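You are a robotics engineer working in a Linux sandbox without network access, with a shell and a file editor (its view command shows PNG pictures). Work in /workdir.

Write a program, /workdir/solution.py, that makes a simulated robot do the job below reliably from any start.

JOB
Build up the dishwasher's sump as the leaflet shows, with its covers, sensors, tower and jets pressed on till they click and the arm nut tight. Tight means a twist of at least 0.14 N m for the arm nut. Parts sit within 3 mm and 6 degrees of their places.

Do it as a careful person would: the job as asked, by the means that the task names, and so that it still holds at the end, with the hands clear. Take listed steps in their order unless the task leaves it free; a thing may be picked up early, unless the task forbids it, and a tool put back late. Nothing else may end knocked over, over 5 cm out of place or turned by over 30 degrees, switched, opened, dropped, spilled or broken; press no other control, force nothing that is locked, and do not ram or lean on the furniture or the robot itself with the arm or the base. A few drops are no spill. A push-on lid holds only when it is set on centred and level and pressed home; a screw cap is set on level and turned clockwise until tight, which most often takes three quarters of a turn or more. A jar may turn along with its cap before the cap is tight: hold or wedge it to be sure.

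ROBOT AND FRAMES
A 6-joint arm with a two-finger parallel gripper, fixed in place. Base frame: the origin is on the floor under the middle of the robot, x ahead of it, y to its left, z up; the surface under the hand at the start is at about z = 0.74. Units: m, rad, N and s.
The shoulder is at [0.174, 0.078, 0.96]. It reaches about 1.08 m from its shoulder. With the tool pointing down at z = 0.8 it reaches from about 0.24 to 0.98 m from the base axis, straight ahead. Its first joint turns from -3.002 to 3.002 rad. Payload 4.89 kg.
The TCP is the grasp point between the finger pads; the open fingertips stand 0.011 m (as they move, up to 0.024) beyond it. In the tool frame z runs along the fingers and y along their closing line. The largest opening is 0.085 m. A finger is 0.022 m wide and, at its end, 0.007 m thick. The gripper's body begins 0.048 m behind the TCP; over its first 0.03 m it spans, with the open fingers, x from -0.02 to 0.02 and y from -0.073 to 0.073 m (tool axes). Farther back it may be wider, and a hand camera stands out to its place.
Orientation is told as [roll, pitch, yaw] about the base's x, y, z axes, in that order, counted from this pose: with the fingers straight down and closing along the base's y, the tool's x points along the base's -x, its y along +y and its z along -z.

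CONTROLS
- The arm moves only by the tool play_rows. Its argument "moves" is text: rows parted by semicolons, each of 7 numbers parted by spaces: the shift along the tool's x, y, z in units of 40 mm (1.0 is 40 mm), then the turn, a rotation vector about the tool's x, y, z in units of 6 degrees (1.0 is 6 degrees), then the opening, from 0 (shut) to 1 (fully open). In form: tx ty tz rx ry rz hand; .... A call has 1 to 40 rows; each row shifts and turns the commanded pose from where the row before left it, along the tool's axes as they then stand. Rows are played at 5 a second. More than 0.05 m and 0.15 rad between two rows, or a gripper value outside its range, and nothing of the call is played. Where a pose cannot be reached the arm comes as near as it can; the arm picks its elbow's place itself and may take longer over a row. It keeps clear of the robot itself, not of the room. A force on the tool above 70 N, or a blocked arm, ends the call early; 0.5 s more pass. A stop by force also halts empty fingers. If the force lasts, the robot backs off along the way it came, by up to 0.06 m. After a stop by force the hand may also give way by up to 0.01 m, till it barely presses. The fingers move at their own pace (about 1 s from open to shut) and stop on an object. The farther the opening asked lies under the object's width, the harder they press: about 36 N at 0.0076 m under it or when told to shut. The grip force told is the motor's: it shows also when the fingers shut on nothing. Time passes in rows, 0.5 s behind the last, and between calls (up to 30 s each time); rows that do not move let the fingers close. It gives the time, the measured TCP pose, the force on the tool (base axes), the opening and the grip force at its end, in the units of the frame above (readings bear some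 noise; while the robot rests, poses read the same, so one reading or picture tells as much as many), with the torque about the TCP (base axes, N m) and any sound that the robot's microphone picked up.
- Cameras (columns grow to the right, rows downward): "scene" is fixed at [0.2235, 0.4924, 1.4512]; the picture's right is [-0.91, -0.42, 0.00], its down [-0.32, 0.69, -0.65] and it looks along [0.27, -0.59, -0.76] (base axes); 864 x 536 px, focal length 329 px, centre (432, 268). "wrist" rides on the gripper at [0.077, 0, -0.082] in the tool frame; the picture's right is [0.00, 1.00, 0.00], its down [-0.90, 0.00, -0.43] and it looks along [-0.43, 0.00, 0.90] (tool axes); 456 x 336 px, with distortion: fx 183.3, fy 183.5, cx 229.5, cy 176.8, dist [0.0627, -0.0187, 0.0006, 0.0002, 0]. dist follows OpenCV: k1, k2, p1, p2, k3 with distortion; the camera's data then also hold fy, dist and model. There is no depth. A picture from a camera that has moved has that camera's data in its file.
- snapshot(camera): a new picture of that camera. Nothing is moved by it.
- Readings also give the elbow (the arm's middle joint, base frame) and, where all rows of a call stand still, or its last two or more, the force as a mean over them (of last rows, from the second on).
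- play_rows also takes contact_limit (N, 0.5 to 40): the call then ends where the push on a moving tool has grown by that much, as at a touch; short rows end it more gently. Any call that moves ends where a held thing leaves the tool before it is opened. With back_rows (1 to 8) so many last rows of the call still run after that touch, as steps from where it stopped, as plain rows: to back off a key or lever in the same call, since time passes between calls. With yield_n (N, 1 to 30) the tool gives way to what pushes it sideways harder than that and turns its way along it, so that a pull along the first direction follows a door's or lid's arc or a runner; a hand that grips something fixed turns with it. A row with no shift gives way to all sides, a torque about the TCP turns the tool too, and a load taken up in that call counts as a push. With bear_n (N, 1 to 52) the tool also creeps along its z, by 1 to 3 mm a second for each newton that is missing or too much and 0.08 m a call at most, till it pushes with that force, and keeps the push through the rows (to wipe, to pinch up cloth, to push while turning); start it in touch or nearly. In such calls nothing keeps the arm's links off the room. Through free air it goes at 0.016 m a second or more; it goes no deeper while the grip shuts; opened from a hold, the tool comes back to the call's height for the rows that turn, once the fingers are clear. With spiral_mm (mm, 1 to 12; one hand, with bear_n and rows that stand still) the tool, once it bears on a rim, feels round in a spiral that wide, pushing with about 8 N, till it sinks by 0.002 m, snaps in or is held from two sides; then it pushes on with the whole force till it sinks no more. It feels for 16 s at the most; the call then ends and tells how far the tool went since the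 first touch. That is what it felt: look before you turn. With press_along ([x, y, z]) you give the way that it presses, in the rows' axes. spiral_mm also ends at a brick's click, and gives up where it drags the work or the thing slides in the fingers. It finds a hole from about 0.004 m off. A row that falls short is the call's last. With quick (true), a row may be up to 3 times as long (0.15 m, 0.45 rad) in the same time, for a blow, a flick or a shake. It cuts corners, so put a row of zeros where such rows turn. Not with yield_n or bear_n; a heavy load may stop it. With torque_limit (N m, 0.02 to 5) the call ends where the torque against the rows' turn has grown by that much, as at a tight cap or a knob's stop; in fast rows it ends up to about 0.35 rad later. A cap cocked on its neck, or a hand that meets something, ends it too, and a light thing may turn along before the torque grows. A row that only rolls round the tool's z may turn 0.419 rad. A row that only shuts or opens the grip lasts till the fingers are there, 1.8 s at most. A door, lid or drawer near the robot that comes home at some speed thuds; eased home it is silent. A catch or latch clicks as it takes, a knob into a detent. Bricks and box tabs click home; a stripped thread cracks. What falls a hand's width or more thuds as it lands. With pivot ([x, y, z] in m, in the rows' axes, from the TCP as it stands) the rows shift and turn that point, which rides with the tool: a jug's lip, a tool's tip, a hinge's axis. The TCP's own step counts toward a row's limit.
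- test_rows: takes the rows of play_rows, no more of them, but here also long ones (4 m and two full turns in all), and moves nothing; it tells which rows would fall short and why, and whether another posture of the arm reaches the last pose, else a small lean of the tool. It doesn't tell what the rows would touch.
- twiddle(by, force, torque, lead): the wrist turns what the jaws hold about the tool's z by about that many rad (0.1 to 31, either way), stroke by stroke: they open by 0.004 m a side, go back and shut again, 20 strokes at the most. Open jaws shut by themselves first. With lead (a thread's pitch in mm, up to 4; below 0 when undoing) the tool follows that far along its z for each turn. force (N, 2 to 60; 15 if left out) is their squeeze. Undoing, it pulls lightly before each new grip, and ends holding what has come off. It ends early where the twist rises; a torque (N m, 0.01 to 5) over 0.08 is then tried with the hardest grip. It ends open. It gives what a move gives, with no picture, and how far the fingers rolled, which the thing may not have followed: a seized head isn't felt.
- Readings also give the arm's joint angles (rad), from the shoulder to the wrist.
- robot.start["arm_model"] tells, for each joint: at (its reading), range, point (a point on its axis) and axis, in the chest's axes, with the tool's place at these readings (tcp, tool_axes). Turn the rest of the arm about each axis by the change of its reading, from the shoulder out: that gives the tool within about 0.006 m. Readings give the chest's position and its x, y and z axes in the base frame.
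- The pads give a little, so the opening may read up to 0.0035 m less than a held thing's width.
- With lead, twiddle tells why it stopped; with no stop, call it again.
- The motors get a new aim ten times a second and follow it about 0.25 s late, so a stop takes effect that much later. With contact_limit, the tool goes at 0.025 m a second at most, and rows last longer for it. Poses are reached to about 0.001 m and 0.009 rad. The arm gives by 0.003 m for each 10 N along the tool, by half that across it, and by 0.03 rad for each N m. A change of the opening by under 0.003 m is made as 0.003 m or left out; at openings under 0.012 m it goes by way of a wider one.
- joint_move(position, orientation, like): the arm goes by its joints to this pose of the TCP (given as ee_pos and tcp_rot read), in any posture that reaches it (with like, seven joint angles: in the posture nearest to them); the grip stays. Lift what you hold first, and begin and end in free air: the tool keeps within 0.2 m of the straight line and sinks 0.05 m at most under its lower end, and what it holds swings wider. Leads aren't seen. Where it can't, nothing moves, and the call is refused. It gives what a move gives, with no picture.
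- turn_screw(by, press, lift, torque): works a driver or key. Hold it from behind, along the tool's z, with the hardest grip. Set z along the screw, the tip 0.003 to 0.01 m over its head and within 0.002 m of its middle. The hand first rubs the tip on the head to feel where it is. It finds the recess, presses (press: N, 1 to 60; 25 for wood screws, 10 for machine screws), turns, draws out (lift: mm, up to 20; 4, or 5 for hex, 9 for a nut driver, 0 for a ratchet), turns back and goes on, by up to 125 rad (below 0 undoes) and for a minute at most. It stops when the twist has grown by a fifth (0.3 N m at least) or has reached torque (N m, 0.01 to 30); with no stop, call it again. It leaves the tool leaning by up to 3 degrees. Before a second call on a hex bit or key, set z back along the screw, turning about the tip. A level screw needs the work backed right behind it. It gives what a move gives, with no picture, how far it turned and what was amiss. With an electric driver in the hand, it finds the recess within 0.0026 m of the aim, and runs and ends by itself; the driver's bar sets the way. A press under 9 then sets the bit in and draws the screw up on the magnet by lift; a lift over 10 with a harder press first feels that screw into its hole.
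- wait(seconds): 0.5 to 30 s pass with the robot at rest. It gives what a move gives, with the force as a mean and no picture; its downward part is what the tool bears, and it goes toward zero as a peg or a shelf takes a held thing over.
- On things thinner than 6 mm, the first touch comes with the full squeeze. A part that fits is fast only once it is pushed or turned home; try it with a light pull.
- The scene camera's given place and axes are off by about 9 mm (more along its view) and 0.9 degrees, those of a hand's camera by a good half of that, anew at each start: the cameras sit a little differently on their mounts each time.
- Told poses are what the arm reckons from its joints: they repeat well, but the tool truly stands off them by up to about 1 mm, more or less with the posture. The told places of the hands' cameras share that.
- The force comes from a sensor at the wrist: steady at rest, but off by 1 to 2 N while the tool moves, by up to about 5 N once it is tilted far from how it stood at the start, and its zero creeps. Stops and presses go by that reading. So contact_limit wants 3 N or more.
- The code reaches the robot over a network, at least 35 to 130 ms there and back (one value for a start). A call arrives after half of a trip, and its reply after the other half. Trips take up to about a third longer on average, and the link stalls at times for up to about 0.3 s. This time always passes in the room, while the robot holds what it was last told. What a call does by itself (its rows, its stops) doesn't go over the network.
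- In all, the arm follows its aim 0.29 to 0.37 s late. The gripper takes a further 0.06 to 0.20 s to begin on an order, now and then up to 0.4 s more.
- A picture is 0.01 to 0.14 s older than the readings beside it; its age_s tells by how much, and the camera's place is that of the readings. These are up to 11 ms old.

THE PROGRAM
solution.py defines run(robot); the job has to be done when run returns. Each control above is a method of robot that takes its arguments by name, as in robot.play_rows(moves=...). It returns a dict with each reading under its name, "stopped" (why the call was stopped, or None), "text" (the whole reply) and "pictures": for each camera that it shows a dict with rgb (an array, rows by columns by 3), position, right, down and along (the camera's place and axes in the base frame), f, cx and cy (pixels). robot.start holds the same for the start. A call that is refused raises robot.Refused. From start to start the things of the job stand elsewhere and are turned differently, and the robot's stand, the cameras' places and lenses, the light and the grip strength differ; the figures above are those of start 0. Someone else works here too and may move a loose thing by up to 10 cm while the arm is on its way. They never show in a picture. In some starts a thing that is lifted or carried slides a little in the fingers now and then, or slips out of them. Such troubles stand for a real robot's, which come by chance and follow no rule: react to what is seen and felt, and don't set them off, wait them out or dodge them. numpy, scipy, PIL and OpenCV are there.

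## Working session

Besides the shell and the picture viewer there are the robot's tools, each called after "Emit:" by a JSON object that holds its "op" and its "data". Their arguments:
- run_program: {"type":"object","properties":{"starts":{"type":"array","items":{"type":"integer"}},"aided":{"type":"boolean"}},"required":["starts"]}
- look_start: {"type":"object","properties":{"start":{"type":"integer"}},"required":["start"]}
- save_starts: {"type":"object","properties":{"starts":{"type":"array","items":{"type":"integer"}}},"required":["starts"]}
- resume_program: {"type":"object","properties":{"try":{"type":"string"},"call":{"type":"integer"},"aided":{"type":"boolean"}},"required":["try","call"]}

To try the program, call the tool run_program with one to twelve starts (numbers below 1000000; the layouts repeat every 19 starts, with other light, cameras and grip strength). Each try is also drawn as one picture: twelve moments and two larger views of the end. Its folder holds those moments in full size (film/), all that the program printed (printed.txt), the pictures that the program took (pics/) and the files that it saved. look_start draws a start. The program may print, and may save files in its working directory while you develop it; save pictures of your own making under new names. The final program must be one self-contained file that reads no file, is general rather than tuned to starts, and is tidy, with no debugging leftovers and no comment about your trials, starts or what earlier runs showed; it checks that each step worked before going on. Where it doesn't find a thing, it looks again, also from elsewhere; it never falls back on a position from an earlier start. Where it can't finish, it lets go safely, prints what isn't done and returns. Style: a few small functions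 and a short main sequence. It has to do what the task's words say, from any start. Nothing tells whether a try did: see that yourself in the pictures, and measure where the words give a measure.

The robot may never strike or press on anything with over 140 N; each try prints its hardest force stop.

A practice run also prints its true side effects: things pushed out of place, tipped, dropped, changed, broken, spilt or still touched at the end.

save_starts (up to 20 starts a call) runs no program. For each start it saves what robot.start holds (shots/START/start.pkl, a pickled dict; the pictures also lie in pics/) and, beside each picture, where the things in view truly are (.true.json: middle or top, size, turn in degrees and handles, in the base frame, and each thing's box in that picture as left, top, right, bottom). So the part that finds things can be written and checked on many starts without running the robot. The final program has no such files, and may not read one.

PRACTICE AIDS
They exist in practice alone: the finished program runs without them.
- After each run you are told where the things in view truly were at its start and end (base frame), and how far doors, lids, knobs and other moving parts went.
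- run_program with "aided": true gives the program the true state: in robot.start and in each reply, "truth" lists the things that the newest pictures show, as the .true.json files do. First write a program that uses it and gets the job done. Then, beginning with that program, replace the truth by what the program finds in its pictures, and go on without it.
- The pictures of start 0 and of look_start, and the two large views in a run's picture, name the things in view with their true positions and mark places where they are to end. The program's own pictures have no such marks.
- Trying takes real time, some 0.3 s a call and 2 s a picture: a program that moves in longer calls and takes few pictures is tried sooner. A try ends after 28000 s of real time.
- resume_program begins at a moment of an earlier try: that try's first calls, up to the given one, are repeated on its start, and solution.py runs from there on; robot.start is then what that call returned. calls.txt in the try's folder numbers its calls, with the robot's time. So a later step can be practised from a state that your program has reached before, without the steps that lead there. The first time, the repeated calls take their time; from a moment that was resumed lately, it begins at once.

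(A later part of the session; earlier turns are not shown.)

```bash
cd /workdir; cat src/5_cell.py src/6_steps.py
```

```text
# ---------------------------------------------------------------- the work place

class Cell:
    """The arm, its camera and what is known of the things on the table."""

    def __init__(self, robot):
        self.robot, self.arm = robot, Arm(robot)
        self.mount, self.gain = np.zeros(6), np.ones(3)
        self.sump, self.parts = sump(), parts()
        self.trays, self.fixtures, self.leaflet, self.held = [], [], None, None
        self.skew = 0.0  # of the spray arm against the sump

    def standing(self, but=None):
        """All that stands on the table at a known place."""
        return [thing for thing in [self.sump, *self.trays, *self.fixtures, *self.parts]
                if thing.place is not None and thing not in (but, self.held)]

    def ground(self):
        return [self.sump, *self.trays, *(part for part in self.parts if part.fitted)]

    def seat_of(self, part, turn=0.0):
        return self.sump.place @ frame(yaw=self.skew * (part.name in JETS)) @ frame(*part.seat, turn)

    def look(self):
        picture = self.robot.snapshot(camera="wrist")["pictures"]["wrist"]
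        return View(picture, self.arm.tool, self.arm.gap, self.mount, self.gain)

    def part(self, name):
        return next(part for part in self.parts if part.name == name)

    def safe_height(self, pose):
        """The height at which the hand and its load pass over all that stands on the way to the pose."""
        arm, load, way = self.arm, self.held, np.linspace(self.arm.pose, pose, 25)
        balls = np.vstack([hand_balls(round(gap))[::2] for gap in (arm.gap, arm.opening)]
                          + ([level(carry(load.grip.hold, load.shape.corners), 0)] if load else []))
        points = np.array([carry(hand_frame((0, 0, 0, 0, lean)), balls[:, :3]) for lean in way[::6, 4]])
        sweep, drop = np.hypot(points[..., 0], points[..., 1]) + balls[:, 3] + 40, balls[:, 3] - points[..., 2]
        height = 32 + drop.max()
        for thing in self.standing():
            corners = carry(thing.place, thing.shape.corners)
            away = np.hypot(*(way[:, :2] - corners.mean(0)[:2]).T).min() - np.hypot(*(corners - corners.mean(0))[:, :2].T).max()
            height = max(height, corners[:, 2].max() + drop[sweep > away].max(initial=-np.inf))
        return height + 12

    def travel(self, pose):
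        """Goes to the pose over all that stands by the way; with a load it stays that high above it."""
        arm, height = self.arm, self.safe_height(pose)
        if not self.held and apart(pose, arm.pose)[[0, 1, 3, 4]].max() < 4:
            return arm.move((pose, SLOW))
        legs = [(raised(arm.pose, min(height, arm.pose[2] + 24)), SLOW), (raised(arm.pose, height), FAST)]
        legs = legs * int(arm.pose[2] < height) + [(raised(pose, max(height, pose[2])), FAST)]
        arm.move(*legs, *[(pose, SLOW)] * int(pose[2] < height and not self.held))

    def look_at(self, x, y, yaw, back):
        """A picture with the fingers pointing at this place from so far, leaning as far as the reach asks."""
        self.arm.opening = FULL_GAP
        poses = [np.array([*carry(frame(x, y, 0, yaw, -lean), np.array([0, 0, back])), yaw, -lean]) for lean in range(0, 31, 5)]
        self.travel(next(filter(reachable, poses), within_reach(poses[-1])))
        return self.look()

    def box(self):
        """The corners of the stretch of table where parts may be."""
        middles = np.array([tray.place[:2, 3] for tray in self.trays])
        return np.array([middles.min(0) - (280, 320), middles.max(0) + (175, 320)])

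    def identify(self, views, part, box, least=POOR_MATCH):
        """Gives the part the place in the box that looks most like it; tells whether there is one."""
        others = [thing for thing in self.standing(part) if thing in self.parts]
        fits = [(score, place) for score, place in search(views, part, box, self.ground(), others)
                if score > least and distance([self.leaflet], middle(part, place) + (0, 0, 20)) > 0]
        part.place = fits[0][1] if fits else None
        print("  identify", part.name, [(round(s, 2), p[:3, 3].round().tolist(), round(tilt(p))) for s, p in fits])  # dev
        return bool(fits)


def find_sump(views, thing, near):
    places = [frame(near[0] + x, near[1] + y, 0, yaw) for x in (-70, 0, 70) for y in (-70, 0, 70) for yaw in range(0, 360, 6)]
    best = max((scan(views, thing, place, 39, 3) for place in places), key=lambda found: found[0])[1]
    return refine(views, thing.shape, best, SLIDE_AND_TURN)


def find_trays(cell):
    """Finds both trays from high up; returns the pictures."""
    views = []
    for x, y in ((600, 220), (560, 0), (560, 440), (450, 220)):
        cell.arm.move((np.array([x, y, 360, 0, -12.0]), FAST))
        views.append(cell.look())
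        table = np.median(views[0].rgb[10:150].reshape(-1, 3), 0) / WOOD
        views[-1].balance(table.mean() / table)
        cell.trays = []
        for _ in range(2):
            fits = search(views, tray(), np.array([(350, -550), (1100, 950)]), [], cell.trays)
            if fits and fits[0][0] > POOR_MATCH:
                cell.trays.append(replace(tray(), place=fits[0][1]))
        if len(cell.trays) == 2:
            return views
    raise Trouble("the trays were not found")


def calibrate_on_sump(cell, guess):
    """Fits the camera's mount and white balance to the sump, from four sides; tells whether the sump was there."""
    views = []
    for x, y, yaw in ((0, 10, 90), (20, 70, 0), (20, -70, 0), (0, -10, -90)):
        cell.arm.move((np.array([guess[0, 3] + x, guess[1, 3] + y, 140, yaw, 0]), FAST))
        views.append(cell.look())
    cell.sump.place, cell.mount = calibrate(views, cell.sump, guess)
    deck = carry(cell.sump.place, level(np.array(list(product(range(-90, 70, 8), (-52, 48, 55, 80)))), 20))
    grey = np.median(np.vstack([sample(view.rgb, view.project(deck))[view.shows(deck)] for view in views]), 0)
    cell.gain = grey.mean() / grey
    print("  calibrated", cell.mount.round(2), cell.sump.place[:2, 3].round(1), heading(cell.sump.place).round(1), [round(agreement([v], cell.sump.shape, cell.sump.place)[0], 2) for v in views])  # dev
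    return min(agreement([view], cell.sump.shape, cell.sump.place)[0] for view in views) > 0.25


def tray_views(cell):
    views, between = [], np.mean([tray.place[:2, 3] for tray in cell.trays], 0)
    for tray in sorted(cell.trays, key=lambda tray: -tray.place[1, 3]):
        x, y = tray.place[:2, 3]
        out = np.sign(y - between[1])
        views += [cell.look_at(x + dx, y + out * dy, 0, 165) for dx, dy in ((-60, -60), (40, 20), (-40, 170))]
    return views


def survey(cell):
    """Finds the trays, the sump, the leaflet and the loose parts."""
    for _ in range(3):
        views = find_trays(cell)
        between = np.mean([tray.place[:2, 3] for tray in cell.trays], 0)
        if calibrate_on_sump(cell, find_sump(views, cell.sump, between - (30, 0))):
            break
    else:
        raise Trouble("the sump was not found")
    wall = Shape([(0, 310, 0, 50, 0, 50, abs(cell.trays[0].place[1, 3] - between[1]))])
    cell.leaflet = Thing("leaflet", wall, place=frame(between[0] + 172, between[1], 0, 0, 15))
    views = tray_views(cell)
    for tray in cell.trays:
        tray.place = refine(views, tray.shape, scan(views, tray, tray.place, 20, 2)[1], SLIDE_AND_TURN)
    sockets, rails = cell.fixtures = holders(), rack()
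    sockets.place, rails.place = max(((turned(one.place, yaw), turned(other.place, yaw + round(heading(one.place) - heading(other.place), -1)))
                                      for one, other in (cell.trays, cell.trays[::-1]) for yaw in (0, 180)),
                                     key=lambda places: agreement(views, sockets.shape, places[0])[0])
    print("  trays", [(t.place[:2, 3].round(1).tolist(), round(heading(t.place), 1)) for t in [*cell.trays, sockets, rails]])  # dev
    identify_all(cell, views)


def identify_all(cell, views):
    """Places first the parts that are plain to see, the large before the small, and then the rest."""
    for least, part in product((0.45, POOR_MATCH), sorted(cell.parts, key=lambda part: -part.shape.radius)):
        if part.place is None:
            cell.identify(views, part, cell.box(), least)


# ---------------------------------------------------------------- taking a part

def hunt(cell, part, near):
    """Looks for a part that is not where it was: first round that point, if there is one, then all over the table."""
    box = cell.box()
    if len(near):
        views = [cell.look_at(near[0] - 40, near[1] + y, 0, 170) for y in (-50, 50)]
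        if cell.identify(views, part, np.clip(np.add.outer((-170, 170), near), *box), POOR_MATCH + 0.05):
            return
    views = [cell.look_at(x, y, 0, 190) for x in (box[0, 0] + 110, box[0, 0] + 290) for y in np.linspace(*box[:, 1] + (130, -130), 5)]
    if not cell.identify(views, part, box):
        part.astray = tuple(near if len(near) else box.mean(0))
        raise Trouble("it is nowhere to be seen")


def spots_for(cell, part, pitch=0.0):
    """The roomiest places near the part, on the bare table in front of the trays, with its axis at that pitch."""
    (front, right), (_, left) = cell.box()
    things, places = cell.standing(part), []
    for x, y in product((front + 40, front), np.arange(right + 240, left - 240, 50)):
        turns = [centred(part, frame(yaw=yaw, pitch=pitch), np.array([x, y, 0])) for yaw in range(0, 360, 45)]
        turns = [frame(z=-carry(turn, part.shape.corners)[:, 2].min()) @ turn for turn in turns if not part.wide or abs(turn[0, 0]) < 0.1]
        rim = carry(turns[0], part.shape.corners)
        room = min(thing.shape.distance(carry(np.linalg.inv(thing.place), rim)).min() for thing in things)
        places.append((np.hypot(*middle(part)[:2] - (x, y)) + 50 * max(45 - room, 0), turns))
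    return [turn for _, turns in sorted(places, key=lambda found: found[0])[:2] for turn in turns]


def goals_for(cell, part):
    """Where the part may go next, as (cost, place, home): its seat, or else a spot where it comes to lie better."""
    goals = [(0, cell.seat_of(part, turn), True) for turn in range(0, 360, part.period or 15)]
    righting = min(0.7 * np.degrees(np.arctan2(part.shape.prisms[0, 2], part.shape.middle[2])), 60)
    pitches = [(ASIDE + 15, pitch) for pitch, _ in part.shape.rests() if pitch < 120] + [(ASIDE + 8, righting)]
    pitches = [(cost, sign * pitch) for cost, pitch in pitches for sign in (1, -1) if tilt(part.place) > 20 and not part.wide]
    return goals + [(cost, place, False) for cost, pitch in [(ASIDE, 0), *pitches] for place in spots_for(cell, part, pitch)]


def plan(cell, part, avoid):
    return choose_grip(part, cell.arm, cell.standing(part) + [cell.leaflet], goals_for(cell, part), avoid)


def mistaken(cell, views, part, score):
    """Whether a loose look-alike fits the part's place better; if so, the two change places."""
    for other in cell.parts:
        if other.colour == part.colour and other.shape is not part.shape and not (other.fitted or other.wide or part.wide):
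            rival, place = best_fit(views, other, frame(*middle(part)), cell.ground(), 8)
            if rival > max(score + 0.04, 0.45):
                print("  mistaken", part.name, other.name, round(score, 2), round(rival, 2))  # dev
                part.place, other.place, part.astray = other.place, place, ()
                return True
    return False


def look_closely(cell, part):
    """Corrects the places of the part and its neighbours from above; tells whether it was still where it had been."""
    arm, near = cell.arm, middle(part)
    views, guess = [cell.look()], frame(*near, np.degrees(np.arctan2(*part.place[1::-1, 0])))
    score, place = max(best_fit(views, part, guess, cell.ground(), 12, enough=0.7), snug(views, part, [part.place], [], 4), key=lambda fit: fit[0])
    if part.astray or score > POOR_MATCH and tilt(place) > 20:
        hover(cell, part, for_viewing(np.array([*near, arm.pose[3] - 70 * np.sign(arm.pose[3] + 0.1), 0])))
        views.append(cell.look())
        score, place = best_fit(views, part, guess, cell.ground(), 12, enough=0.7)
    print("  close", part.name, round(score, 2), place[:3, 3].round(1), round(heading(place), 1), round(tilt(place)), "shift", (middle(part, place) - middle(part)).round(1))  # dev
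    part.place, part.astray = place, part.astray and tuple(near[:2])
    if mistaken(cell, views, part, score):
        return False
    doubtful = score < POOR_MATCH + 0.15 * bool(part.astray)
    if doubtful and not cell.identify(views, part, np.clip([near[:2] - 130, near[:2] + 130], *cell.box())):
        hunt(cell, part, near[:2])
        return False
    for other in cell.standing(part):
        if other.seat and not other.fitted and np.linalg.norm(middle(other) - near) < 70:
            better = refine(views, other.shape, other.place, SLIDE)
            other.place = better if match(views, other, better) > CLEAR_MATCH else other.place
    return np.linalg.norm(middle(part) - near) < 3.5


def for_viewing(pose):
    """The pose with the camera no lower than the reach asks."""
    poses = [np.array([*pose[:4], lean]) for lean in np.linspace(max(pose[4], 0), pose[4], 5)]
    return next(filter(reachable, poses), pose)


def clear_above(cell, part, pose):
    """The pose, raised till the fingers can open and shut freely over the part."""
    pose = raised(pose, top_of(part) + 35 + 0.1 * abs(pose[4]))
    while min(clearance(cell.standing(), pose, gap) for gap in (20, 45, 65, 85)) < 5:
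        pose[2] += 4
    return pose


def hover(cell, part, pose):
    pose = clear_above(cell, part, pose)
    if apart(pose, cell.arm.pose).max() > 4:
        cell.travel(pose)


def approach(cell, part, avoid):
    """Hovers over the part until it is seen lying still under the hand; returns the grip for it."""
    for _ in range(6):
        if part.place is None:
            hunt(cell, part, part.astray)
        grip = plan(cell, part, avoid) if tilt(part.place) < 20 else None
        cell.arm.opening = max(grip.opening, 45) if grip else FULL_GAP
        hover(cell, part, for_viewing(grip.pose if grip else np.array([*middle(part), 35, 0])))
        if look_closely(cell, part):
            grip = plan(cell, part, avoid)
            if not grip:
                raise Trouble("the hand has no room to take it")
            hover(cell, part, grip.pose)
            return grip
    raise Trouble("it does not stay where it was seen")


def holds(arm, part):
    return -4.2 < arm.gap - part.grip.width < 2.5


def squeeze(arm, part):
    arm.grip(part.grip.width - (12 if part.clicks or part.name == NUT or part.wide else 6))


def take(cell, part, grip):
    arm, part.grip = cell.arm, grip
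    if arm.opening != grip.opening:
        arm.grip(grip.opening)
    for force in (6, 8):
        if not arm.feel_down(grip.pose, force) or arm.pose[2] < grip.pose[2] + 2:
            break
    else:
        raise Trouble("the fingers met something on the way down")
< truncated lines 285-371 >
...2] + 2.2:
                break
        if part.clicks and arm.pose[2] < pose[2] + guided - 1:
            arm.press(25)
        if part.clicks and arm.clicked or arm.pose[2] < pose[2] + np.clip(guided - 3, 7, 11.5):
            return
        height = arm.pose[2] + 3.5
    raise Trouble("it does not go down into its place")


def perch(cell, part, goal):
    """Eases the held part onto its stud so lightly that the tower under it stays latched."""
    arm, pose = cell.arm, pose_of(goal @ np.linalg.inv(part.grip.hold))
    arm.move((raised(pose, pose[2] + part.grip.sag + 13), SLOW))
    arm.move((raised(pose, pose[2] + part.grip.sag + (2 if part.name == NUT else 4)), 2))
    arm.centre_over(pose)


def point_at(cell, things, point, height):
    """Brings the shut fingers so high over the point, turned clear of the things; returns the pose that touches it."""
    arm = cell.arm
    poses = [np.array([*point + (0, 0, finger_reach(0)), yaw, lean]) for lean in (0, -12) for yaw in wrap(arm.pose[3] + np.arange(0, 360, 15))]
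    pose = min(filter(reachable, poses), key=lambda pose: tightness(clearance(things, pose, 0)) + apart(pose, arm.pose)[3] / 200 - pose[4])
    arm.opening, arm.clicked = 0, False
    cell.travel(raised(pose, pose[2] + height))
    return pose


def push_home(cell, part):
    """Presses on the top of the part, or of what is on it, with the shut fingers; tells whether it clicked."""
    arm, nut = cell.arm, cell.part(NUT)
    cap = nut if part.name == TOWER and nut.fitted else part
    pose = point_at(cell, cell.standing(cap), np.array([*cap.place[:2, 3], top_of(cap)]), 14)
    arm.feel_down(raised(pose, pose[2] - 4))
    if arm.pose[2] > pose[2] - 3.5:
        arm.press(53)
    print("  pushed", part.name, round(arm.pose[2] - pose[2], 1), arm.clicked)  # dev
    arm.move((clear_above(cell, cap, pose), SLOW))
    return arm.clicked


def pat_level(cell, screen):
    """Pats down that end of the screen which may hang on the tower; tells whether it then lies at its height."""
    arm = cell.arm
    pose = point_at(cell, cell.standing(screen), carry(screen.place, np.array([73, 0, 2])), 45)
    for force in (4, 6, 9, 12):
        arm.feel_down(raised(pose, pose[2] - 1), force)
        height = arm.pose[2] - pose[2]
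        print("  patted", force, round(height, 1), arm.load().round(1), round(clearance(cell.standing(screen), pose, 0), 1))  # dev
        if height < 1.5:
            break
    arm.move((clear_above(cell, cell.part(TOWER), pose), 2 * SLOW))
    return height < 2


def mend(cell):
    """Presses home again what was heard to pop off: the tower first, then the parts nearest to the hand."""
    arm = cell.arm
    for _ in range(3):
        if arm.popped:
            suspects = [part for part in cell.parts if part.fitted and part.clicks and part.name not in JETS]
            suspects.sort(key=lambda part: np.linalg.norm(middle(part) - arm.pose[:3]) * (part.name != TOWER))
            arm.popped = False
            any(push_home(cell, part) for part in suspects[:1 if cell.part(TOWER).fitted else 2])


def stalls(arm):
    """Turns the nut on under a firm push; tells whether it stops the hand with well over the twist that counts as tight."""
    for limit in (0.22, 0.26):
        for push in (15, 28, 41, 47):
            arm.bear(push)
        turned_on = arm.play([arm.row(roll=8)] * 5, bear_n=48, torque_limit=limit)
        print("  X tight", limit, turned_on, arm.load().round(1), arm.popped)  # dev
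        if turned_on or "torque" not in arm.stopped:
            arm.bear(20)
            arm.ease()
            return False
    return True


def tighten(cell):
    """Spins the nut tight under the fingertips, as a grip would lever the tower off. One that slides on is not fitted."""
    arm, nut = cell.arm, cell.part(NUT)
    reach, push, sunk = finger_reach(12) + nut.shape.height, 6, np.inf
    pose = np.array([*nut.place[:2, 3], nut.place[2, 3] + reach + 15, 0, 0])
    pose[3], arm.opening = posture(pose)[1] + 160, 12
    cell.travel(pose)
    for _ in range(18):
        arm.move((raised(pose, nut.place[2, 3] + reach + 2.5), 3))
        arm.creep(4)
        run_down = sunk < 0.6 and nut.place[2, 3] < 113
        tight = run_down and stalls(arm)
        if not run_down:
            arm.play([arm.row(roll=23)] * 13, bear_n=push)
        sunk = nut.place[2, 3] + reach - arm.pose[2]
        nut.place[2, 3] -= sunk
        nut.fitted, push = sunk < 4.5, min(push + 3 * (sunk < 0.6), 20)
        print("  X spin", round(nut.place[2, 3], 1), arm.load().round(1), push, arm.popped)  # dev
        if tight or not nut.fitted:
            nut.place[2, 3] = max(nut.place[2, 3], 110)
            return arm.move((clear_above(cell, nut, arm.pose), SLOW))
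        arm.play([arm.row((0, 0, 5)), arm.row()] + [arm.row(roll=-23)] * int((arm.joints[-1] + 165) // 23))
    raise Failure("the nut does not come tight")


def refit_spray_arm(cell, view):
    """Sees how far the spray arm is turned against the sump, and takes the jets on it along."""
    spinner = cell.part(SPRAY_ARM)
    tries = {turn: scan([view], spinner, cell.seat_of(spinner, cell.skew + turn), 2, 1) for turn in np.arange(-90, 90, 1.5)}
    likeliest = max(tries, key=lambda turn: tries[turn][0] - 0.045 * (abs(turn) > 6))
    place = refine([view], spinner.shape, tries[likeliest][1], SLIDE_AND_TURN)
    cell.skew += wrap(heading(place) - heading(cell.sump.place) - cell.skew, 180)
    print("  skew", round(cell.skew, 2), round(agreement([view], spinner.shape, place)[0], 2), (place[:2, 3] - cell.sump.place[:2, 3]).round(1))  # dev
    spinner.place = cell.seat_of(spinner, cell.skew)
    for jet in cell.parts:
        if jet.name in JETS and jet.place is not None and jet.place[2, 3] > 100 and jet is not cell.held:
            jet.place = cell.seat_of(jet)


def astride(cell, skew, z, turn):
    """The hand's pose astride that blade of the spray arm which has free room below it."""
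    place = cell.sump.place @ frame(yaw=wrap(skew, 180)) @ frame(90, 0, z)
    return np.array([*place[:3, 3], wrap(heading(place) + turn), 0])


def turn_spray_arm(cell, goal):
    """Leads the spray arm round to that turn against the sump, with the fingers loosely round a blade."""
    arm, aim = cell.arm, goal
    turn = min((0, 180), key=lambda turn: max(abs(posture(astride(cell, skew, 113, turn))[2]) for skew in (cell.skew, goal)))
    for attempt in range(5):
        arm.opening = 50
        cell.travel(astride(cell, cell.skew, 170, turn))
        view = cell.look()
        refit_sump(cell, view)
        refit_spray_arm(cell, view)
        off = wrap(cell.skew - goal, 180)
        if abs(off) < 1 + 0.2 * attempt:
            return
        aim -= 0.7 * off * (attempt > 0 and abs(off) < 3)
        path = np.linspace(wrap(cell.skew, 180), aim, 8)
        arm.move((astride(cell, path[0], 150, turn), FAST), (astride(cell, path[0], 135, turn), SLOW))
        if not arm.feel_down(astride(cell, path[0], 116, turn), 4):
            arm.grip(33)
            arm.move(*[(astride(cell, skew, 116, turn), 5) for skew in path[1:]])
            arm.grip(28)
            arm.grip(45)
            cell.skew += goal - path[0]
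        arm.move((raised(arm.pose, 160), 2 * SLOW))
    raise Trouble("the spray arm does not stay as it is turned")


def backed(pose, way):
    return np.array([*carry(hand_frame(pose), np.array([0, 0, -way])), *pose[3:]])


def pinch_plan(cell, jet):
    """A turn of the spray arm, and a pose of the hand on its side with the jet and the blade between the pads."""
    things = [thing for thing in cell.standing(jet) if thing.name not in (SPRAY_ARM, *JETS) or not thing.fitted]
    now = wrap(cell.skew, 180)

    def crowding(skew, slant, roll):
        tip = cell.sump.place @ frame(yaw=cell.skew + skew - now) @ frame(*jet.seat)
        inward = heading(tip) + 180 * (jet.seat[0] > 0)
        pose = backed(np.array([*tip[:2, 3], 108, wrap(inward + slant - roll), 0, roll]), 10)
        way = [pose, backed(pose, 25), *(raised(backed(pose, 50), z) for z in (108, 140, 200, 260, 380))]
        if not all(map(reachable, way)):
            return np.inf, None
        room = min(clearance(things + [cell.leaflet], step, PINCH_GAP) for step in way)
        return tightness(room - 3) + abs(fifth_joint(pose) + 70) / 100, (skew, pose)

    options = product((now, *range(-80, 81, 20)), range(-90, 91, 10), (90, -90))
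    cost, found = cheapest([(2 * (skew != now) + abs(skew) / 40, skew, *rest) for skew, *rest in options], crowding)
    if cost > 40:
        raise Trouble("the hand has no room to squeeze it on")
    return found


def pinch_home(cell, jet):
    """Squeezes the jet onto its stud, as a push from above would lever the tower off; tells whether it clicked."""
    arm = cell.arm
    for _ in range(4):
        skew, pose = pinch_plan(cell, jet)
        if abs(wrap(skew - cell.skew, 180)) < 2:
            break
        turn_spray_arm(cell, skew)
    else:
        raise Trouble("the spray arm does not stay as it is turned")
    ready, upright = backed(pose, 50), within_reach([*pose[:2], 380, 0, 0])
    arm.opening, arm.clicked = PINCH_GAP, False
    cell.travel(upright)
    arm.swing(raised(ready, 380))
    if arm.glide(raised(ready, 150), FAST) and arm.glide(ready, SLOW) and arm.glide(pose, 5, contact_limit=4):
        cell.look()  # dev
        zero = arm.force  # dev
        arm.play([[0] * 6 + [gap] for gap in (36, 32, 29, 26, 22, 15, 0, 0, 0)])
        print("X pinch", pose.round(), arm.clicked, arm.popped, round(arm.gap, 1), (arm.force - zero).round(1), round(arm.tool[2, 3], 1))  # dev
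        cell.look()  # dev
        arm.grip(PINCH_GAP)
    arm.glide(ready, SLOW)
    arm.glide(raised(ready, 380), FAST)
    arm.swing(upright)
    return arm.clicked


def sits_right(cell, part):
    """Looks whether the part is in its seat and turned the right way."""
    view, fits = cell.look(), []
    seat = min((cell.seat_of(part, turn) for turn in range(0, 360, part.period or 360)),
               key=lambda seat: abs(wrap(heading(seat) - heading(part.place))))
    for span, penalty in ((1, 0), (10, 0.12)):
        tries = [scan([view], part, turned(seat, yaw), span, 1) for yaw in (range(-15, 16, 3) if part.period else [0])]
        place = refine([view], part.shape, max(tries, key=lambda found: found[0])[1], SLIDE_AND_TURN if part.period else SLIDE)
        fits.append((agreement([view], part.shape, place)[0] - penalty, change_between(seat, place), penalty))
    score, off, wide = max(fits, key=lambda fit: fit[0])
    print("  seated", part.name, round(score, 2), off[[0, 1, 5]].round(1), wide)  # dev
    there = score > 0.1 and (not wide or np.hypot(*off[:2]) < 2.4)
    part.place = turned(seat, off[5]) if there else seat @ nudged(np.eye(4), off)
    return there and (abs(off[5]) < 3.5 or part.name == SPRAY_ARM)


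def fit(cell, part, goal):
    """Sets the held part into its seat and makes it fast there."""
    arm = cell.arm
    goal = bring_over_seat(cell, part, goal)
    arm.clicked = False
    (perch if part.name in (NUT, *JETS) else lower)(cell, part, goal)
    let_go(cell, part)
    part.place = goal
    if part.clicks and arm.clicked and not arm.popped:
        part.fitted = True
    else:
        settle(cell, part)


def settle(cell, part):
    """Counts the part as fitted if it is seen in its seat and, where it has to, clicks home there."""
    if not cell.arm.clicked and cell.part(TOWER).fitted and part.name != NUT:
        mend(cell)
    if not sits_right(cell, part):
        raise Trouble("it does not sit right")
    if part.clicks and not (pinch_home if part.name in JETS else push_home)(cell, part):
        raise Trouble("it does not click home")
    if part.name == SCREEN and not pat_level(cell, part):
        raise Trouble("it does not lie level")
    part.fitted = True


def set_aside(cell, part, goal):
    """Sets the held part down on the table, where it may tip or roll into a new rest."""
    arm, pose = cell.arm, pose_of(goal @ np.linalg.inv(part.grip.hold))
    cell.travel(pose)
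    arm.move((raised(pose, min(pose[2] + 35, arm.pose[2])), SLOW))
    arm.feel_down(raised(pose, pose[2] - 2), 4)
    let_go(cell, part)
    part.place, part.astray = goal, tuple(middle(part, goal)[:2])


def recover(cell):
    """Gets the hand free and empty after a step that failed."""
    arm, part = cell.arm, cell.held
    arm.ease()
    if part and holds(arm, part):
        part.place = arm.tool @ part.grip.hold
        spot = min(spots_for(cell, part), key=lambda spot: abs(heading(spot @ np.linalg.inv(part.grip.hold))))
        return set_aside(cell, part, spot if part.grip.home else part.grip.goal)
    if part:
        part.place, part.astray, cell.held = None, tuple(arm.pose[:2]), None
    arm.grip(max(arm.opening, arm.gap + 6))
    arm.move((raised(arm.pose, arm.pose[2] + 30), SLOW))


def install(cell, part):
    """Takes the part and fits it, trying anew after whatever goes wrong."""
    avoid, upset = [], False
    for _ in range(12):
        grip = None
        try:
            if upset:
                recover(cell)
            upset = False
            grip = approach(cell, part, avoid)
            print("  grip", part.name, grip.pose.round(1), grip.opening, grip.home, pose_of(grip.goal @ np.linalg.inv(grip.hold)).round(), grip.hold[:3, 3].round(1), round(tilt(grip.goal)))  # dev
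            take(cell, part, grip)
            avoid, grip = [], None
            (fit if part.grip.home else set_aside)(cell, part, part.grip.goal)
        except Trouble as trouble:
            print(f"{part.name}: {trouble}")
            avoid += [grip.pose[3]] if grip else []
            upset, part.astray = True, part.astray if part.place is None else tuple(middle(part)[:2])
        if part.fitted and part.name == NUT:
            persist(cell, tighten)
        if part.fitted:
            return persist(cell, mend)
    raise Failure(f"the {part.name} could not be fitted")


def square_up(cell):
    """Turns the spray arm as the leaflet shows it."""
    turn_spray_arm(cell, 0)
    mend(cell)


def persist(cell, step):
    for _ in range(3):
        try:
            return step(cell)
        except Trouble as trouble:
            print(f"{step.__name__}: {trouble}")
            recover(cell)
    raise Failure(f"the step {step.__name__} did not work out")


def run(robot):
    cell = Cell(robot)
    try:
        persist(cell, survey)
        for part in cell.parts:
            install(cell, part)
            if part.name in (NUT, JETS[-1]):
                persist(cell, square_up)
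        print("The sump is built up.")
    except (Trouble, Failure, robot.Refused) as trouble:
        print(f"Stopped: {trouble}. Not fitted: {', '.join(part.name for part in cell.parts if not part.fitted) or 'none'}.")
    with suppress(Trouble, robot.Refused):
        recover(cell)
        cell.arm.move((raised(cell.arm.pose, max(cell.arm.pose[2], 230)), 2 * SLOW))
```

```bash
cd /workdir; sed -n 108,215p src/6_steps.py
```

```text
        if look_closely(cell, part):
            grip = plan(cell, part, avoid)
            if not grip:
                raise Trouble("the hand has no room to take it")
            hover(cell, part, grip.pose)
            return grip
    raise Trouble("it does not stay where it was seen")


def holds(arm, part):
    return -4.2 < arm.gap - part.grip.width < 2.5


def squeeze(arm, part):
    arm.grip(part.grip.width - (12 if part.clicks or part.name == NUT or part.wide else 6))


def take(cell, part, grip):
    arm, part.grip = cell.arm, grip
    if arm.opening != grip.opening:
        arm.grip(grip.opening)
    for force in (6, 8):
        if not arm.feel_down(grip.pose, force) or arm.pose[2] < grip.pose[2] + 2:
            break
    else:
        raise Trouble("the fingers met something on the way down")
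    squeeze(arm, part)
    if not holds(arm, part):
        raise Trouble("the fingers did not get hold of it")
    cell.held = part
    grip.hold[:3, 3] += (grip.pose[:3] - arm.pose[:3]) @ arm.tool[:3, :3] * (1, 0, 1)


def let_go(cell, part):
    """Opens the fingers a little and draws them up off the part."""
    arm = cell.arm
    part.place, cell.held = arm.tool @ part.grip.hold, None
    arm.ease()
    arm.grip(part.grip.width + 7)
    arm.move((clear_above(cell, part, arm.pose), SLOW))


# ---------------------------------------------------------------- fitting a part

def assembly(cell):
    """The shape of the sump with all that is on it."""
    prisms, holes = [cell.sump.shape.prisms], [cell.sump.shape.holes]
    for part in cell.parts:
        if part.fitted:
            x, y, z = part.seat
            prisms.append(part.shape.prisms + (z, z, 0, x, y, 0, 0, 0))
            holes.append(part.shape.holes + (z, z, 0, x, y, 0, 0, 0))
    return Shape(np.vstack(prisms), np.vstack(holes))


def refit_sump(cell, view):
    """Corrects the place of the sump and of all on it; returns the change."""
    built = replace(cell.sump, shape=assembly(cell))
    place = refine([view], built.shape, scan([view], built, built.place, 4, 1)[1], SLIDE_AND_TURN)
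    score = agreement([view], built.shape, place)[0]
    print("  sump", round(score, 2), (place[:2, 3] - built.place[:2, 3]).round(1), round(heading(place) - heading(built.place), 2))  # dev
    if score < 0.22:
        place = max(place, find_sump([view], built, place[:2, 3]), key=lambda place: agreement([view], built.shape, place)[0])
    change = place @ np.linalg.inv(built.place)
    for thing in [cell.sump] + [part for part in cell.parts if part.fitted]:
        thing.place = change @ thing.place
    return change


def check_hold(cell, view):
    """Sees whether the part is still in the fingers, and how far it has slid down in them."""
    arm, part = cell.arm, cell.held
    if not holds(arm, part):
        raise Trouble("it slipped out of the fingers")
    place = arm.tool @ part.grip.hold
    seen = scan([view], part, frame(z=-7) @ place, 8, 1, np.eye(3)[2:])[1]
    if agreement([view], part.shape, seen)[0] > agreement([view], part.shape, place)[0] + 0.1:
        part.grip.sag = max(place[2, 3] - seen[2, 3], 0)
    print("  hold", part.name, round(agreement([view], part.shape, place)[0], 2), round(agreement([view], part.shape, seen)[0], 2), round(place[2, 3] - seen[2, 3]), round(part.grip.sag))  # dev
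    view.cover(carry(frame(z=-part.grip.sag) @ place, part.shape.corners))


def bring_over_seat(cell, part, goal):
    """Carries the part over its seat and finds that anew; returns the seat's place."""
    for _ in range(3):
        cell.travel(for_viewing(pose_of(goal @ np.linalg.inv(part.grip.hold))))
        view, before = cell.look(), goal
        check_hold(cell, view)
        goal = refit_sump(cell, view) @ goal
        if part.name in JETS:
            refit_spray_arm(cell, view)
            goal[:2, 3] = cell.seat_of(part)[:2, 3]
        if np.linalg.norm(goal[:3, 3] - before[:3, 3]) < 6:
            return goal
    raise Trouble("the sump does not stay where it was seen")


def lower(cell, part, goal):
    """Lowers the held part onto the goal by touch, trying round about where it catches on a rim."""
    arm = cell.arm
    pose, guided = pose_of(goal @ np.linalg.inv(part.grip.hold)), part.entry - goal[2, 3]
    if abs(pose[4] - arm.pose[4]) > 3:
        cell.travel(pose)
    bottom = pose[2] + (-3 if part.clicks else 0.7)
    pose[2] += part.grip.sag
    height = pose[2] + guided + 5
    for shift in ROUND_ABOUT:
        aim = np.array([*carry(frame(*pose[:4]), np.array([*shift, 0])), *pose[3:]])
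```

```bash
cd /workdir; cat tmp/exp8.py; cat log.sh; ./log.sh runs/029_start82 200 | tail -120
```

```text
def truth(cell):
    r = cell.robot.snapshot(camera="wrist")
    return [(t['name'][:5], np.round(np.array(t['centre'])*1000-TABLE).tolist(), t.get('tilt')) for t in r['truth'] if t['name'] in ('spray tower','flat screen','fine filter')]

_lower, _pat, _n = lower, pat_level, []
def lower(cell, part, goal):
    if part.name == SCREEN and not _n:
        _n.append(1)
        k = int(abs(cell.sump.place[0, 3] * 1000)) % 4
        goal = [goal @ frame(1.3), goal @ frame(-1.3), goal @ frame(-34, 0, 0, 1.2) @ frame(34), goal @ frame(-34, 0, 0, -1.2) @ frame(34)][k]
        print("  X provoke", k)
    return _lower(cell, part, goal)

def pat_level(cell, screen):
    print("  X before", truth(cell))
    ok = _pat(cell, screen)
    print("  X after", ok, truth(cell))
    return ok

def tighten(cell): pass

def run(robot):
    cell = Cell(robot); arm = cell.arm
    survey(cell)
    for name in [TOWER, "fine filter", SCREEN, "arm bearing", SPRAY_ARM, NUT]:
        install(cell, cell.part(name))
    print("X end")
R=${1:-$(ls -d runs/*|tail -1)}; sed 's/stopped in row/ST/; s/mean force: \[[^]]*\]//; s/the force on the tool changed by as much as was asked//; s/; the commanded pose now lies.*got//' $R/log.txt | cut -c1-${2:-200}
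  miss [-0.6  0. ]
   #103 t208 w851 play n2  p(667.4 280.0 150.7) y162 l0 F[0.6, -0.3, 0.1] T0.010 g29.9/39 
  miss [0.3 0. ]
   #104 t209 w859 play n1  p(667.4 280.0 150.7) y162 l-0 F[0.5, -0.4, 0.6] T0.010 g36.7/0 
   #105 t210 w863 play n4  p(667.3 279.7 174.7) y162 l-0 F[0.4, -0.4, -0.3] T-0.010 g36.7/0 
   #106 snapshot
  seated arm nut 0.07 [ 7.1 -9.9 -0. ] 0.12
arm nut: it does not sit right
   #107 t212 w868 play n1  p(667.3 279.7 174.6) y162 l-0 F[0.4, -0.4, -0.3] T-0.010 g42.8/0 
   #108 t213 w872 play n4  p(667.5 280.0 204.6) y162 l-0 F[0.6, -0.2, -0.3] T-0.010 g42.8/0 
   #109 t214 w877 play n2  p(676.8 271.4 170.8) y165 l0 F[0.1, 0.0, 0.7] T0.020 g46.1/0 
   #110 snapshot
   #111 t218 w890 play n10  p(676.9 271.5 171.2) y95 l0 F[0.3, -0.3, 0.5] T0.020 g46.1/0 
   #112 snapshot
  close arm nut 0.66 [682.9 274.9 116.4] -2.6 32 shift [ 9.6  2.4 -5.3]
   #113 t223 w905 play n9  p(686.7 274.3 173.1) y35 l0 F[0.0, -0.3, 0.1] T0.010 g84.8/0 
   #114 snapshot
   #115 t226 w917 play n10  p(687.0 273.7 172.9) y-35 l0 F[0.6, 0.1, 0.3] T0.020 g84.8/0 
   #116 snapshot
  close arm nut 0.54 [683.9 275.  114.5] 0.4 31 shift [ 1.   0.6 -1.8]
   #117 t231 w935 play n7  p(696.5 273.7 174.1) y-6 l30 F[0.6, -1.6, -0.6] T-0.100 g84.8/0 
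  grip arm nut [697.2 273.7 137.1  -5.6  30. ] 43 False [479. 201.  26.  -0.  -1.] [ 0.2 -0.  26.3] 0
   #118 t232 w939 play n1  p(696.5 273.7 174.1) y-6 l30 F[0.5, -1.5, -0.5] T-0.090 g43.2/0 
   #119 t235 w947 play n10 {'contact_limit': 6} p(697.4 273.6 136.6) y-6 l30 F[0.4, -1.6, -0.1] T-0.090 g43.2/0 
   #120 t237 w956 play n1  p(697.4 273.6 136.9) y-6 l30 F[0.7, -1.5, -0.1] T-0.080 g29.6/38 
   #121 t239 w972 play n10  p(478.9 201.1 161.5) y0 l-1 F[0.9, -0.2, 0.5] T0.010 g29.6/38 
   #122 t242 w987 play n10  p(479.8 201.3 60.6) y0 l-1 F[0.6, -0.3, 0.0] T0.030 g29.6/39 
   #123 t245 w1001 play n10 {'contact_limit': 4} p(479.9 201.2 26.7) y0 l-1 F[0.4, -0.4, 1.3] T0.020 g29.6/39 ST 10: ; the commanded pose now lies on the r
   #124 t246 w1005 play n1  p(479.8 201.2 26.7) y-0 l-1 F[0.4, -0.3, 0.5] T0.020 g37.2/0 
   #125 t247 w1009 play n4  p(480.3 201.4 50.7) y-0 l-1 F[0.4, 0.0, -0.7] T0.000 g37.2/0 
   #126 snapshot
   #127 t254 w1029 play n23  p(479.8 201.3 50.5) y70 l-0 F[0.7, -0.3, 0.7] T0.020 g45.2/0 
   #128 snapshot
  close arm nut 0.63 [479.  201.8   0. ] -0.0 0 shift [-0.3  0.4  0. ]
   #129 t260 w1048 play n17  p(479.0 202.1 50.2) y60 l0 F[0.5, -0.2, 0.4] T0.030 g45.2/0 
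  grip arm nut [479.  201.8  26.3  60.    0. ] 43 True [668. 280. 147. 162.   0.] [ 0.   0.  26.3] 0
   #130 t261 w1052 play n1  p(479.0 202.1 50.3) y60 l0 F[0.4, -0.2, 0.5] T0.020 g42.3/0 
   #131 t263 w1058 play n7 {'contact_limit': 6} p(479.3 202.0 26.4) y60 l0 F[0.3, 0.1, 0.2] T0.030 g42.3/0 
   #132 t264 w1063 play n1  p(479.3 202.0 26.5) y60 l-0 F[0.4, -0.2, 0.3] T0.020 g29.6/39 
   #133 t269 w1086 play n20  p(668.3 279.9 159.0) y162 l-0 F[0.3, -0.3, 0.2] T0.010 g29.2/39 
   #134 snapshot
  hold arm nut 0.06 0.23 -1 0
  sump 0.51 [-0.1 -0.1] 0.01
   #135 t270 w1093 play n2  p(668.4 280.0 160.3) y162 l-0 F[0.2, -0.3, -0.4] T0.020 g29.2/39 
   #136 t272 w1101 play n7  p(668.3 280.0 149.1) y162 l-0 F[0.5, 0.0, 0.6] T0.020 g29.2/39 
  miss [-0.5 -0.1]
   #137 t274 w1106 play n2  p(668.3 280.0 149.2) y162 l-0 F[0.3, -0.2, 0.4] T0.030 g29.2/39 
  miss [-0.5 -0.1]
   #138 t275 w1110 play n2  p(667.4 279.8 149.0) y162 l-0 F[0.4, -0.5, 0.2] T0.020 g29.2/39 
  miss [0.4 0.1]
   #139 t276 w1115 play n2  p(667.4 279.8 149.0) y162 l-0 F[0.5, -0.4, 0.2] T0.020 g29.2/39 
  miss [0.4 0.1]
   #140 t277 w1119 play n2  p(668.4 279.9 149.1) y162 l-0 F[0.6, -0.5, 0.3] T0.010 g29.2/39 
  miss [-0.6 -0. ]
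   #141 t278 w1124 play n2  p(668.4 279.9 149.1) y162 l-0 F[0.5, -0.5, 0.4] T0.010 g29.2/39 
   #142 t279 w1129 play n1  p(667.3 279.8 149.2) y162 l0 F[0.3, -0.1, 0.1] T0.010 g37.2/0 
   #143 t280 w1132 play n3  p(667.2 279.9 173.4) y162 l0 F[0.6, -0.5, -0.2] T-0.010 g37.2/0 
   #144 snapshot
  seated arm nut 0.3 [ 6.  -7.5 -0. ] 0.12
arm nut: it does not sit right
   #145 t281 w1137 play n1  p(667.3 279.9 173.4) y162 l0 F[0.6, -0.5, -0.4] T0.000 g43.2/0 
   #146 t283 w1141 play n4  p(667.1 279.8 203.8) y162 l0 F[0.5, 0.0, -0.3] T0.000 g43.2/0 
   #147 t285 w1147 play n2  p(675.6 273.6 171.0) y165 l0 F[0.6, -0.6, 0.3] T0.030 g46.4/0 
   #148 snapshot
   #149 t288 w1159 play n10  p(675.5 273.7 171.1) y95 l0 F[0.5, -0.2, 0.1] T0.020 g46.4/0 
   #150 snapshot
  close arm nut 0.5 [669.4 277.7 118.7] -34.9 32 shift [-3.2  1.4 -3. ]
   #151 t293 w1177 play n11  p(672.8 275.3 174.2) y35 l0 F[0.8, -0.6, -0.4] T0.020 g85.2/0 
   #152 snapshot
   #153 t297 w1190 play n10  p(672.4 275.2 174.3) y-35 l-0 F[0.8, -0.4, -0.3] T0.030 g85.2/0 
   #154 snapshot
  close arm nut 0.58 [669.4 278.3 118. ] -54.1 34 shift [ 0.2  0.3 -0.8]
   #155 t302 w1207 play n6  p(681.2 268.0 177.3) y-43 l35 F[0.6, -0.5, -0.6] T0.000 g85.2/0 
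  grip arm nut [680.4 268.1 139.6 -42.8  35. ] 43 False [479. 201.  26. -45.   1.] [-0.1  0.  26.3] 0
   #156 t303 w1213 play n1  p(681.2 268.1 177.3) y-43 l35 F[0.6, -1.0, -0.2] T-0.020 g42.8/0 
   #157 t306 w1221 play n11 {'contact_limit': 6} p(680.4 267.8 139.9) y-43 l35 F[0.9, -0.8, 0.5] T0.030 g42.8/0 
   #158 t307 w1230 play n1  p(680.5 267.8 140.1) y-43 l35 F[1.0, -0.6, 1.0] T0.030 g29.6/39 
   #159 t310 w1243 play n10  p(479.8 201.2 163.1) y-45 l1 F[1.0, -0.4, -0.4] T0.010 g29.6/39 
   #160 t313 w1255 play n10  p(479.6 201.4 62.2) y-45 l1 F[0.8, -0.2, 0.3] T0.040 g29.6/39 
   #161 t316 w1269 play n11 {'contact_limit': 4} p(479.3 202.0 27.7) y-45 l1 F[0.7, -0.6, 0.6] T0.020 g29.6/39 ST 11: ; the commanded pose now lies on the r
   #162 t317 w1274 play n1  p(479.2 202.0 27.7) y-45 l1 F[0.5, -0.6, 0.2] T0.030 g36.4/0 
   #163 t319 w1281 play n6  p(479.4 202.1 79.1) y-45 l1 F[0.7, -0.3, -0.5] T0.000 g36.4/0 
   #164 snapshot
   #165 t325 w1302 play n23  p(479.0 201.5 50.5) y25 l-0 F[0.4, -0.5, 0.4] T0.030 g45.6/0 
   #166 snapshot
  close arm nut 0.55 [479.9 202.3   0. ] -45.0 0 shift [0.6 0.9 0. ]
   #167 t331 w1323 play n17  p(480.1 202.5 50.2) y15 l-0 F[0.4, -0.3, 0.5] T0.030 g45.6/0 
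  grip arm nut [479.9 202.3  26.3  15.    0. ] 43 True [668. 280. 147. 162.   0.] [ 0.   0.  26.3] 0
   #168 t333 w1328 play n1  p(480.1 202.5 50.2) y15 l-0 F[0.7, -0.3, 0.3] T0.030 g42.3/0 
   #169 t335 w1334 play n7 {'contact_limit': 6} p(480.1 202.6 26.4) y15 l0 F[0.5, -0.1, 0.4] T0.040 g42.3/0 
   #170 t336 w1341 play n1  p(480.1 202.6 26.5) y15 l0 F[0.6, 0.0, 0.6] T0.030 g29.6/39 
   #171 t342 w1372 play n25  p(668.4 280.1 158.5) y162 l0 F[0.0, -0.3, -0.2] T0.010 g29.6/39 
   #172 snapshot
  hold arm nut 0.32 0.32 0 0
  sump 0.5 [-0.1  0.3] 0.02
   #173 t344 w1380 play n2  p(668.5 280.1 159.5) y162 l0 F[0.5, -0.3, 0.0] T0.020 g29.6/39 
   #174 t346 w1393 play n7  p(668.3 280.0 148.6) y162 l0 F[0.7, -0.5, 0.1] T0.020 g29.6/38 heard: pop
  miss [-0.5  0.2]
   #175 t347 w1403 play n2  p(668.3 280.0 148.9) y162 l0 F[0.5, -0.5, 0.2] T0.020 g29.6/39 heard: snap
  miss [-0.5  0.2]
   #176 t348 w1412 play n2  p(667.5 280.7 148.7) y162 l0 F[0.5, -0.3, -0.1] T0.020 g29.6/39 
  miss [ 0.3 -0.5]
   #177 t349 w1422 play n2  p(667.5 279.8 148.8) y162 l0 F[0.7, 0.0, 0.3] T0.010 g29.6/39 
  miss [0.3 0.4]
   #178 t350 w1431 play n2  p(667.5 279.8 148.8) y162 l0 F[0.8, -0.3, 0.1] T0.020 g29.6/39 
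  miss [0.3 0.4]
   #179 t351 w1440 play n2  p(668.2 281.1 149.6) y162 l0 F[1.0, -0.2, -0.6] T0.020 g29.6/38 
   #180 t352 w1448 play n1  p(668.1 281.1 149.6) y162 l0 F[0.8, -0.4, -0.3] T0.020 g37.2/0 
   #181 t354 w1453 play n4  p(668.1 281.0 173.9) y162 l0 F[0.7, -0.5, -0.4] T0.010 g37.2/0 
   #182 snapshot
  seated arm nut 0.25 [ 3.2  1.  -0. ] 0
   #183 t356 w1459 play n2  p(668.3 280.1 173.8) y162 l0 F[0.7, -0.1, -0.3] T0.010 g0.0/28 
   #184 t358 w1471 play n6 {'contact_limit': 5.0} p(667.5 279.9 160.7) y162 l0 F[0.1, -0.6, 1.9] T0.030 g0.0/28 ST 6: ; the commanded pose now lies on the ro
   #185 t359 w1481 play n3  p(667.4 279.9 160.0) y162 l0 F[-1.4, -1.0, 10.7] T0.030 g0.0/29 
   #186 t360 w1492 play n3  p(667.5 279.8 159.7) y162 l0 F[-3.1, -1.6, 19.3] T0.030 g0.0/29 
   #187 t361 w1503 play n3  p(666.7 279.6 159.3) y162 l0 F[-4.3, -1.4, 29.9] T0.040 g0.0/29 
   #188 t363 w1518 play n3  p(664.8 278.8 148.5) y162 l0 F[0.4, -0.8, 3.8] T0.020 g0.0/29 stops so far: 1, the hardest at 70 N | ST 3: the force on the tool passed its limit at 70 N (the readings are 
  pushed spray tower -11.3 False
   #189 t364 w1525 play n3  p(668.1 279.9 169.6) y162 l0 F[0.3, -0.4, -0.4] T-0.010 g0.0/28 stops so far: 1, the hardest at 70 N
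X end
```

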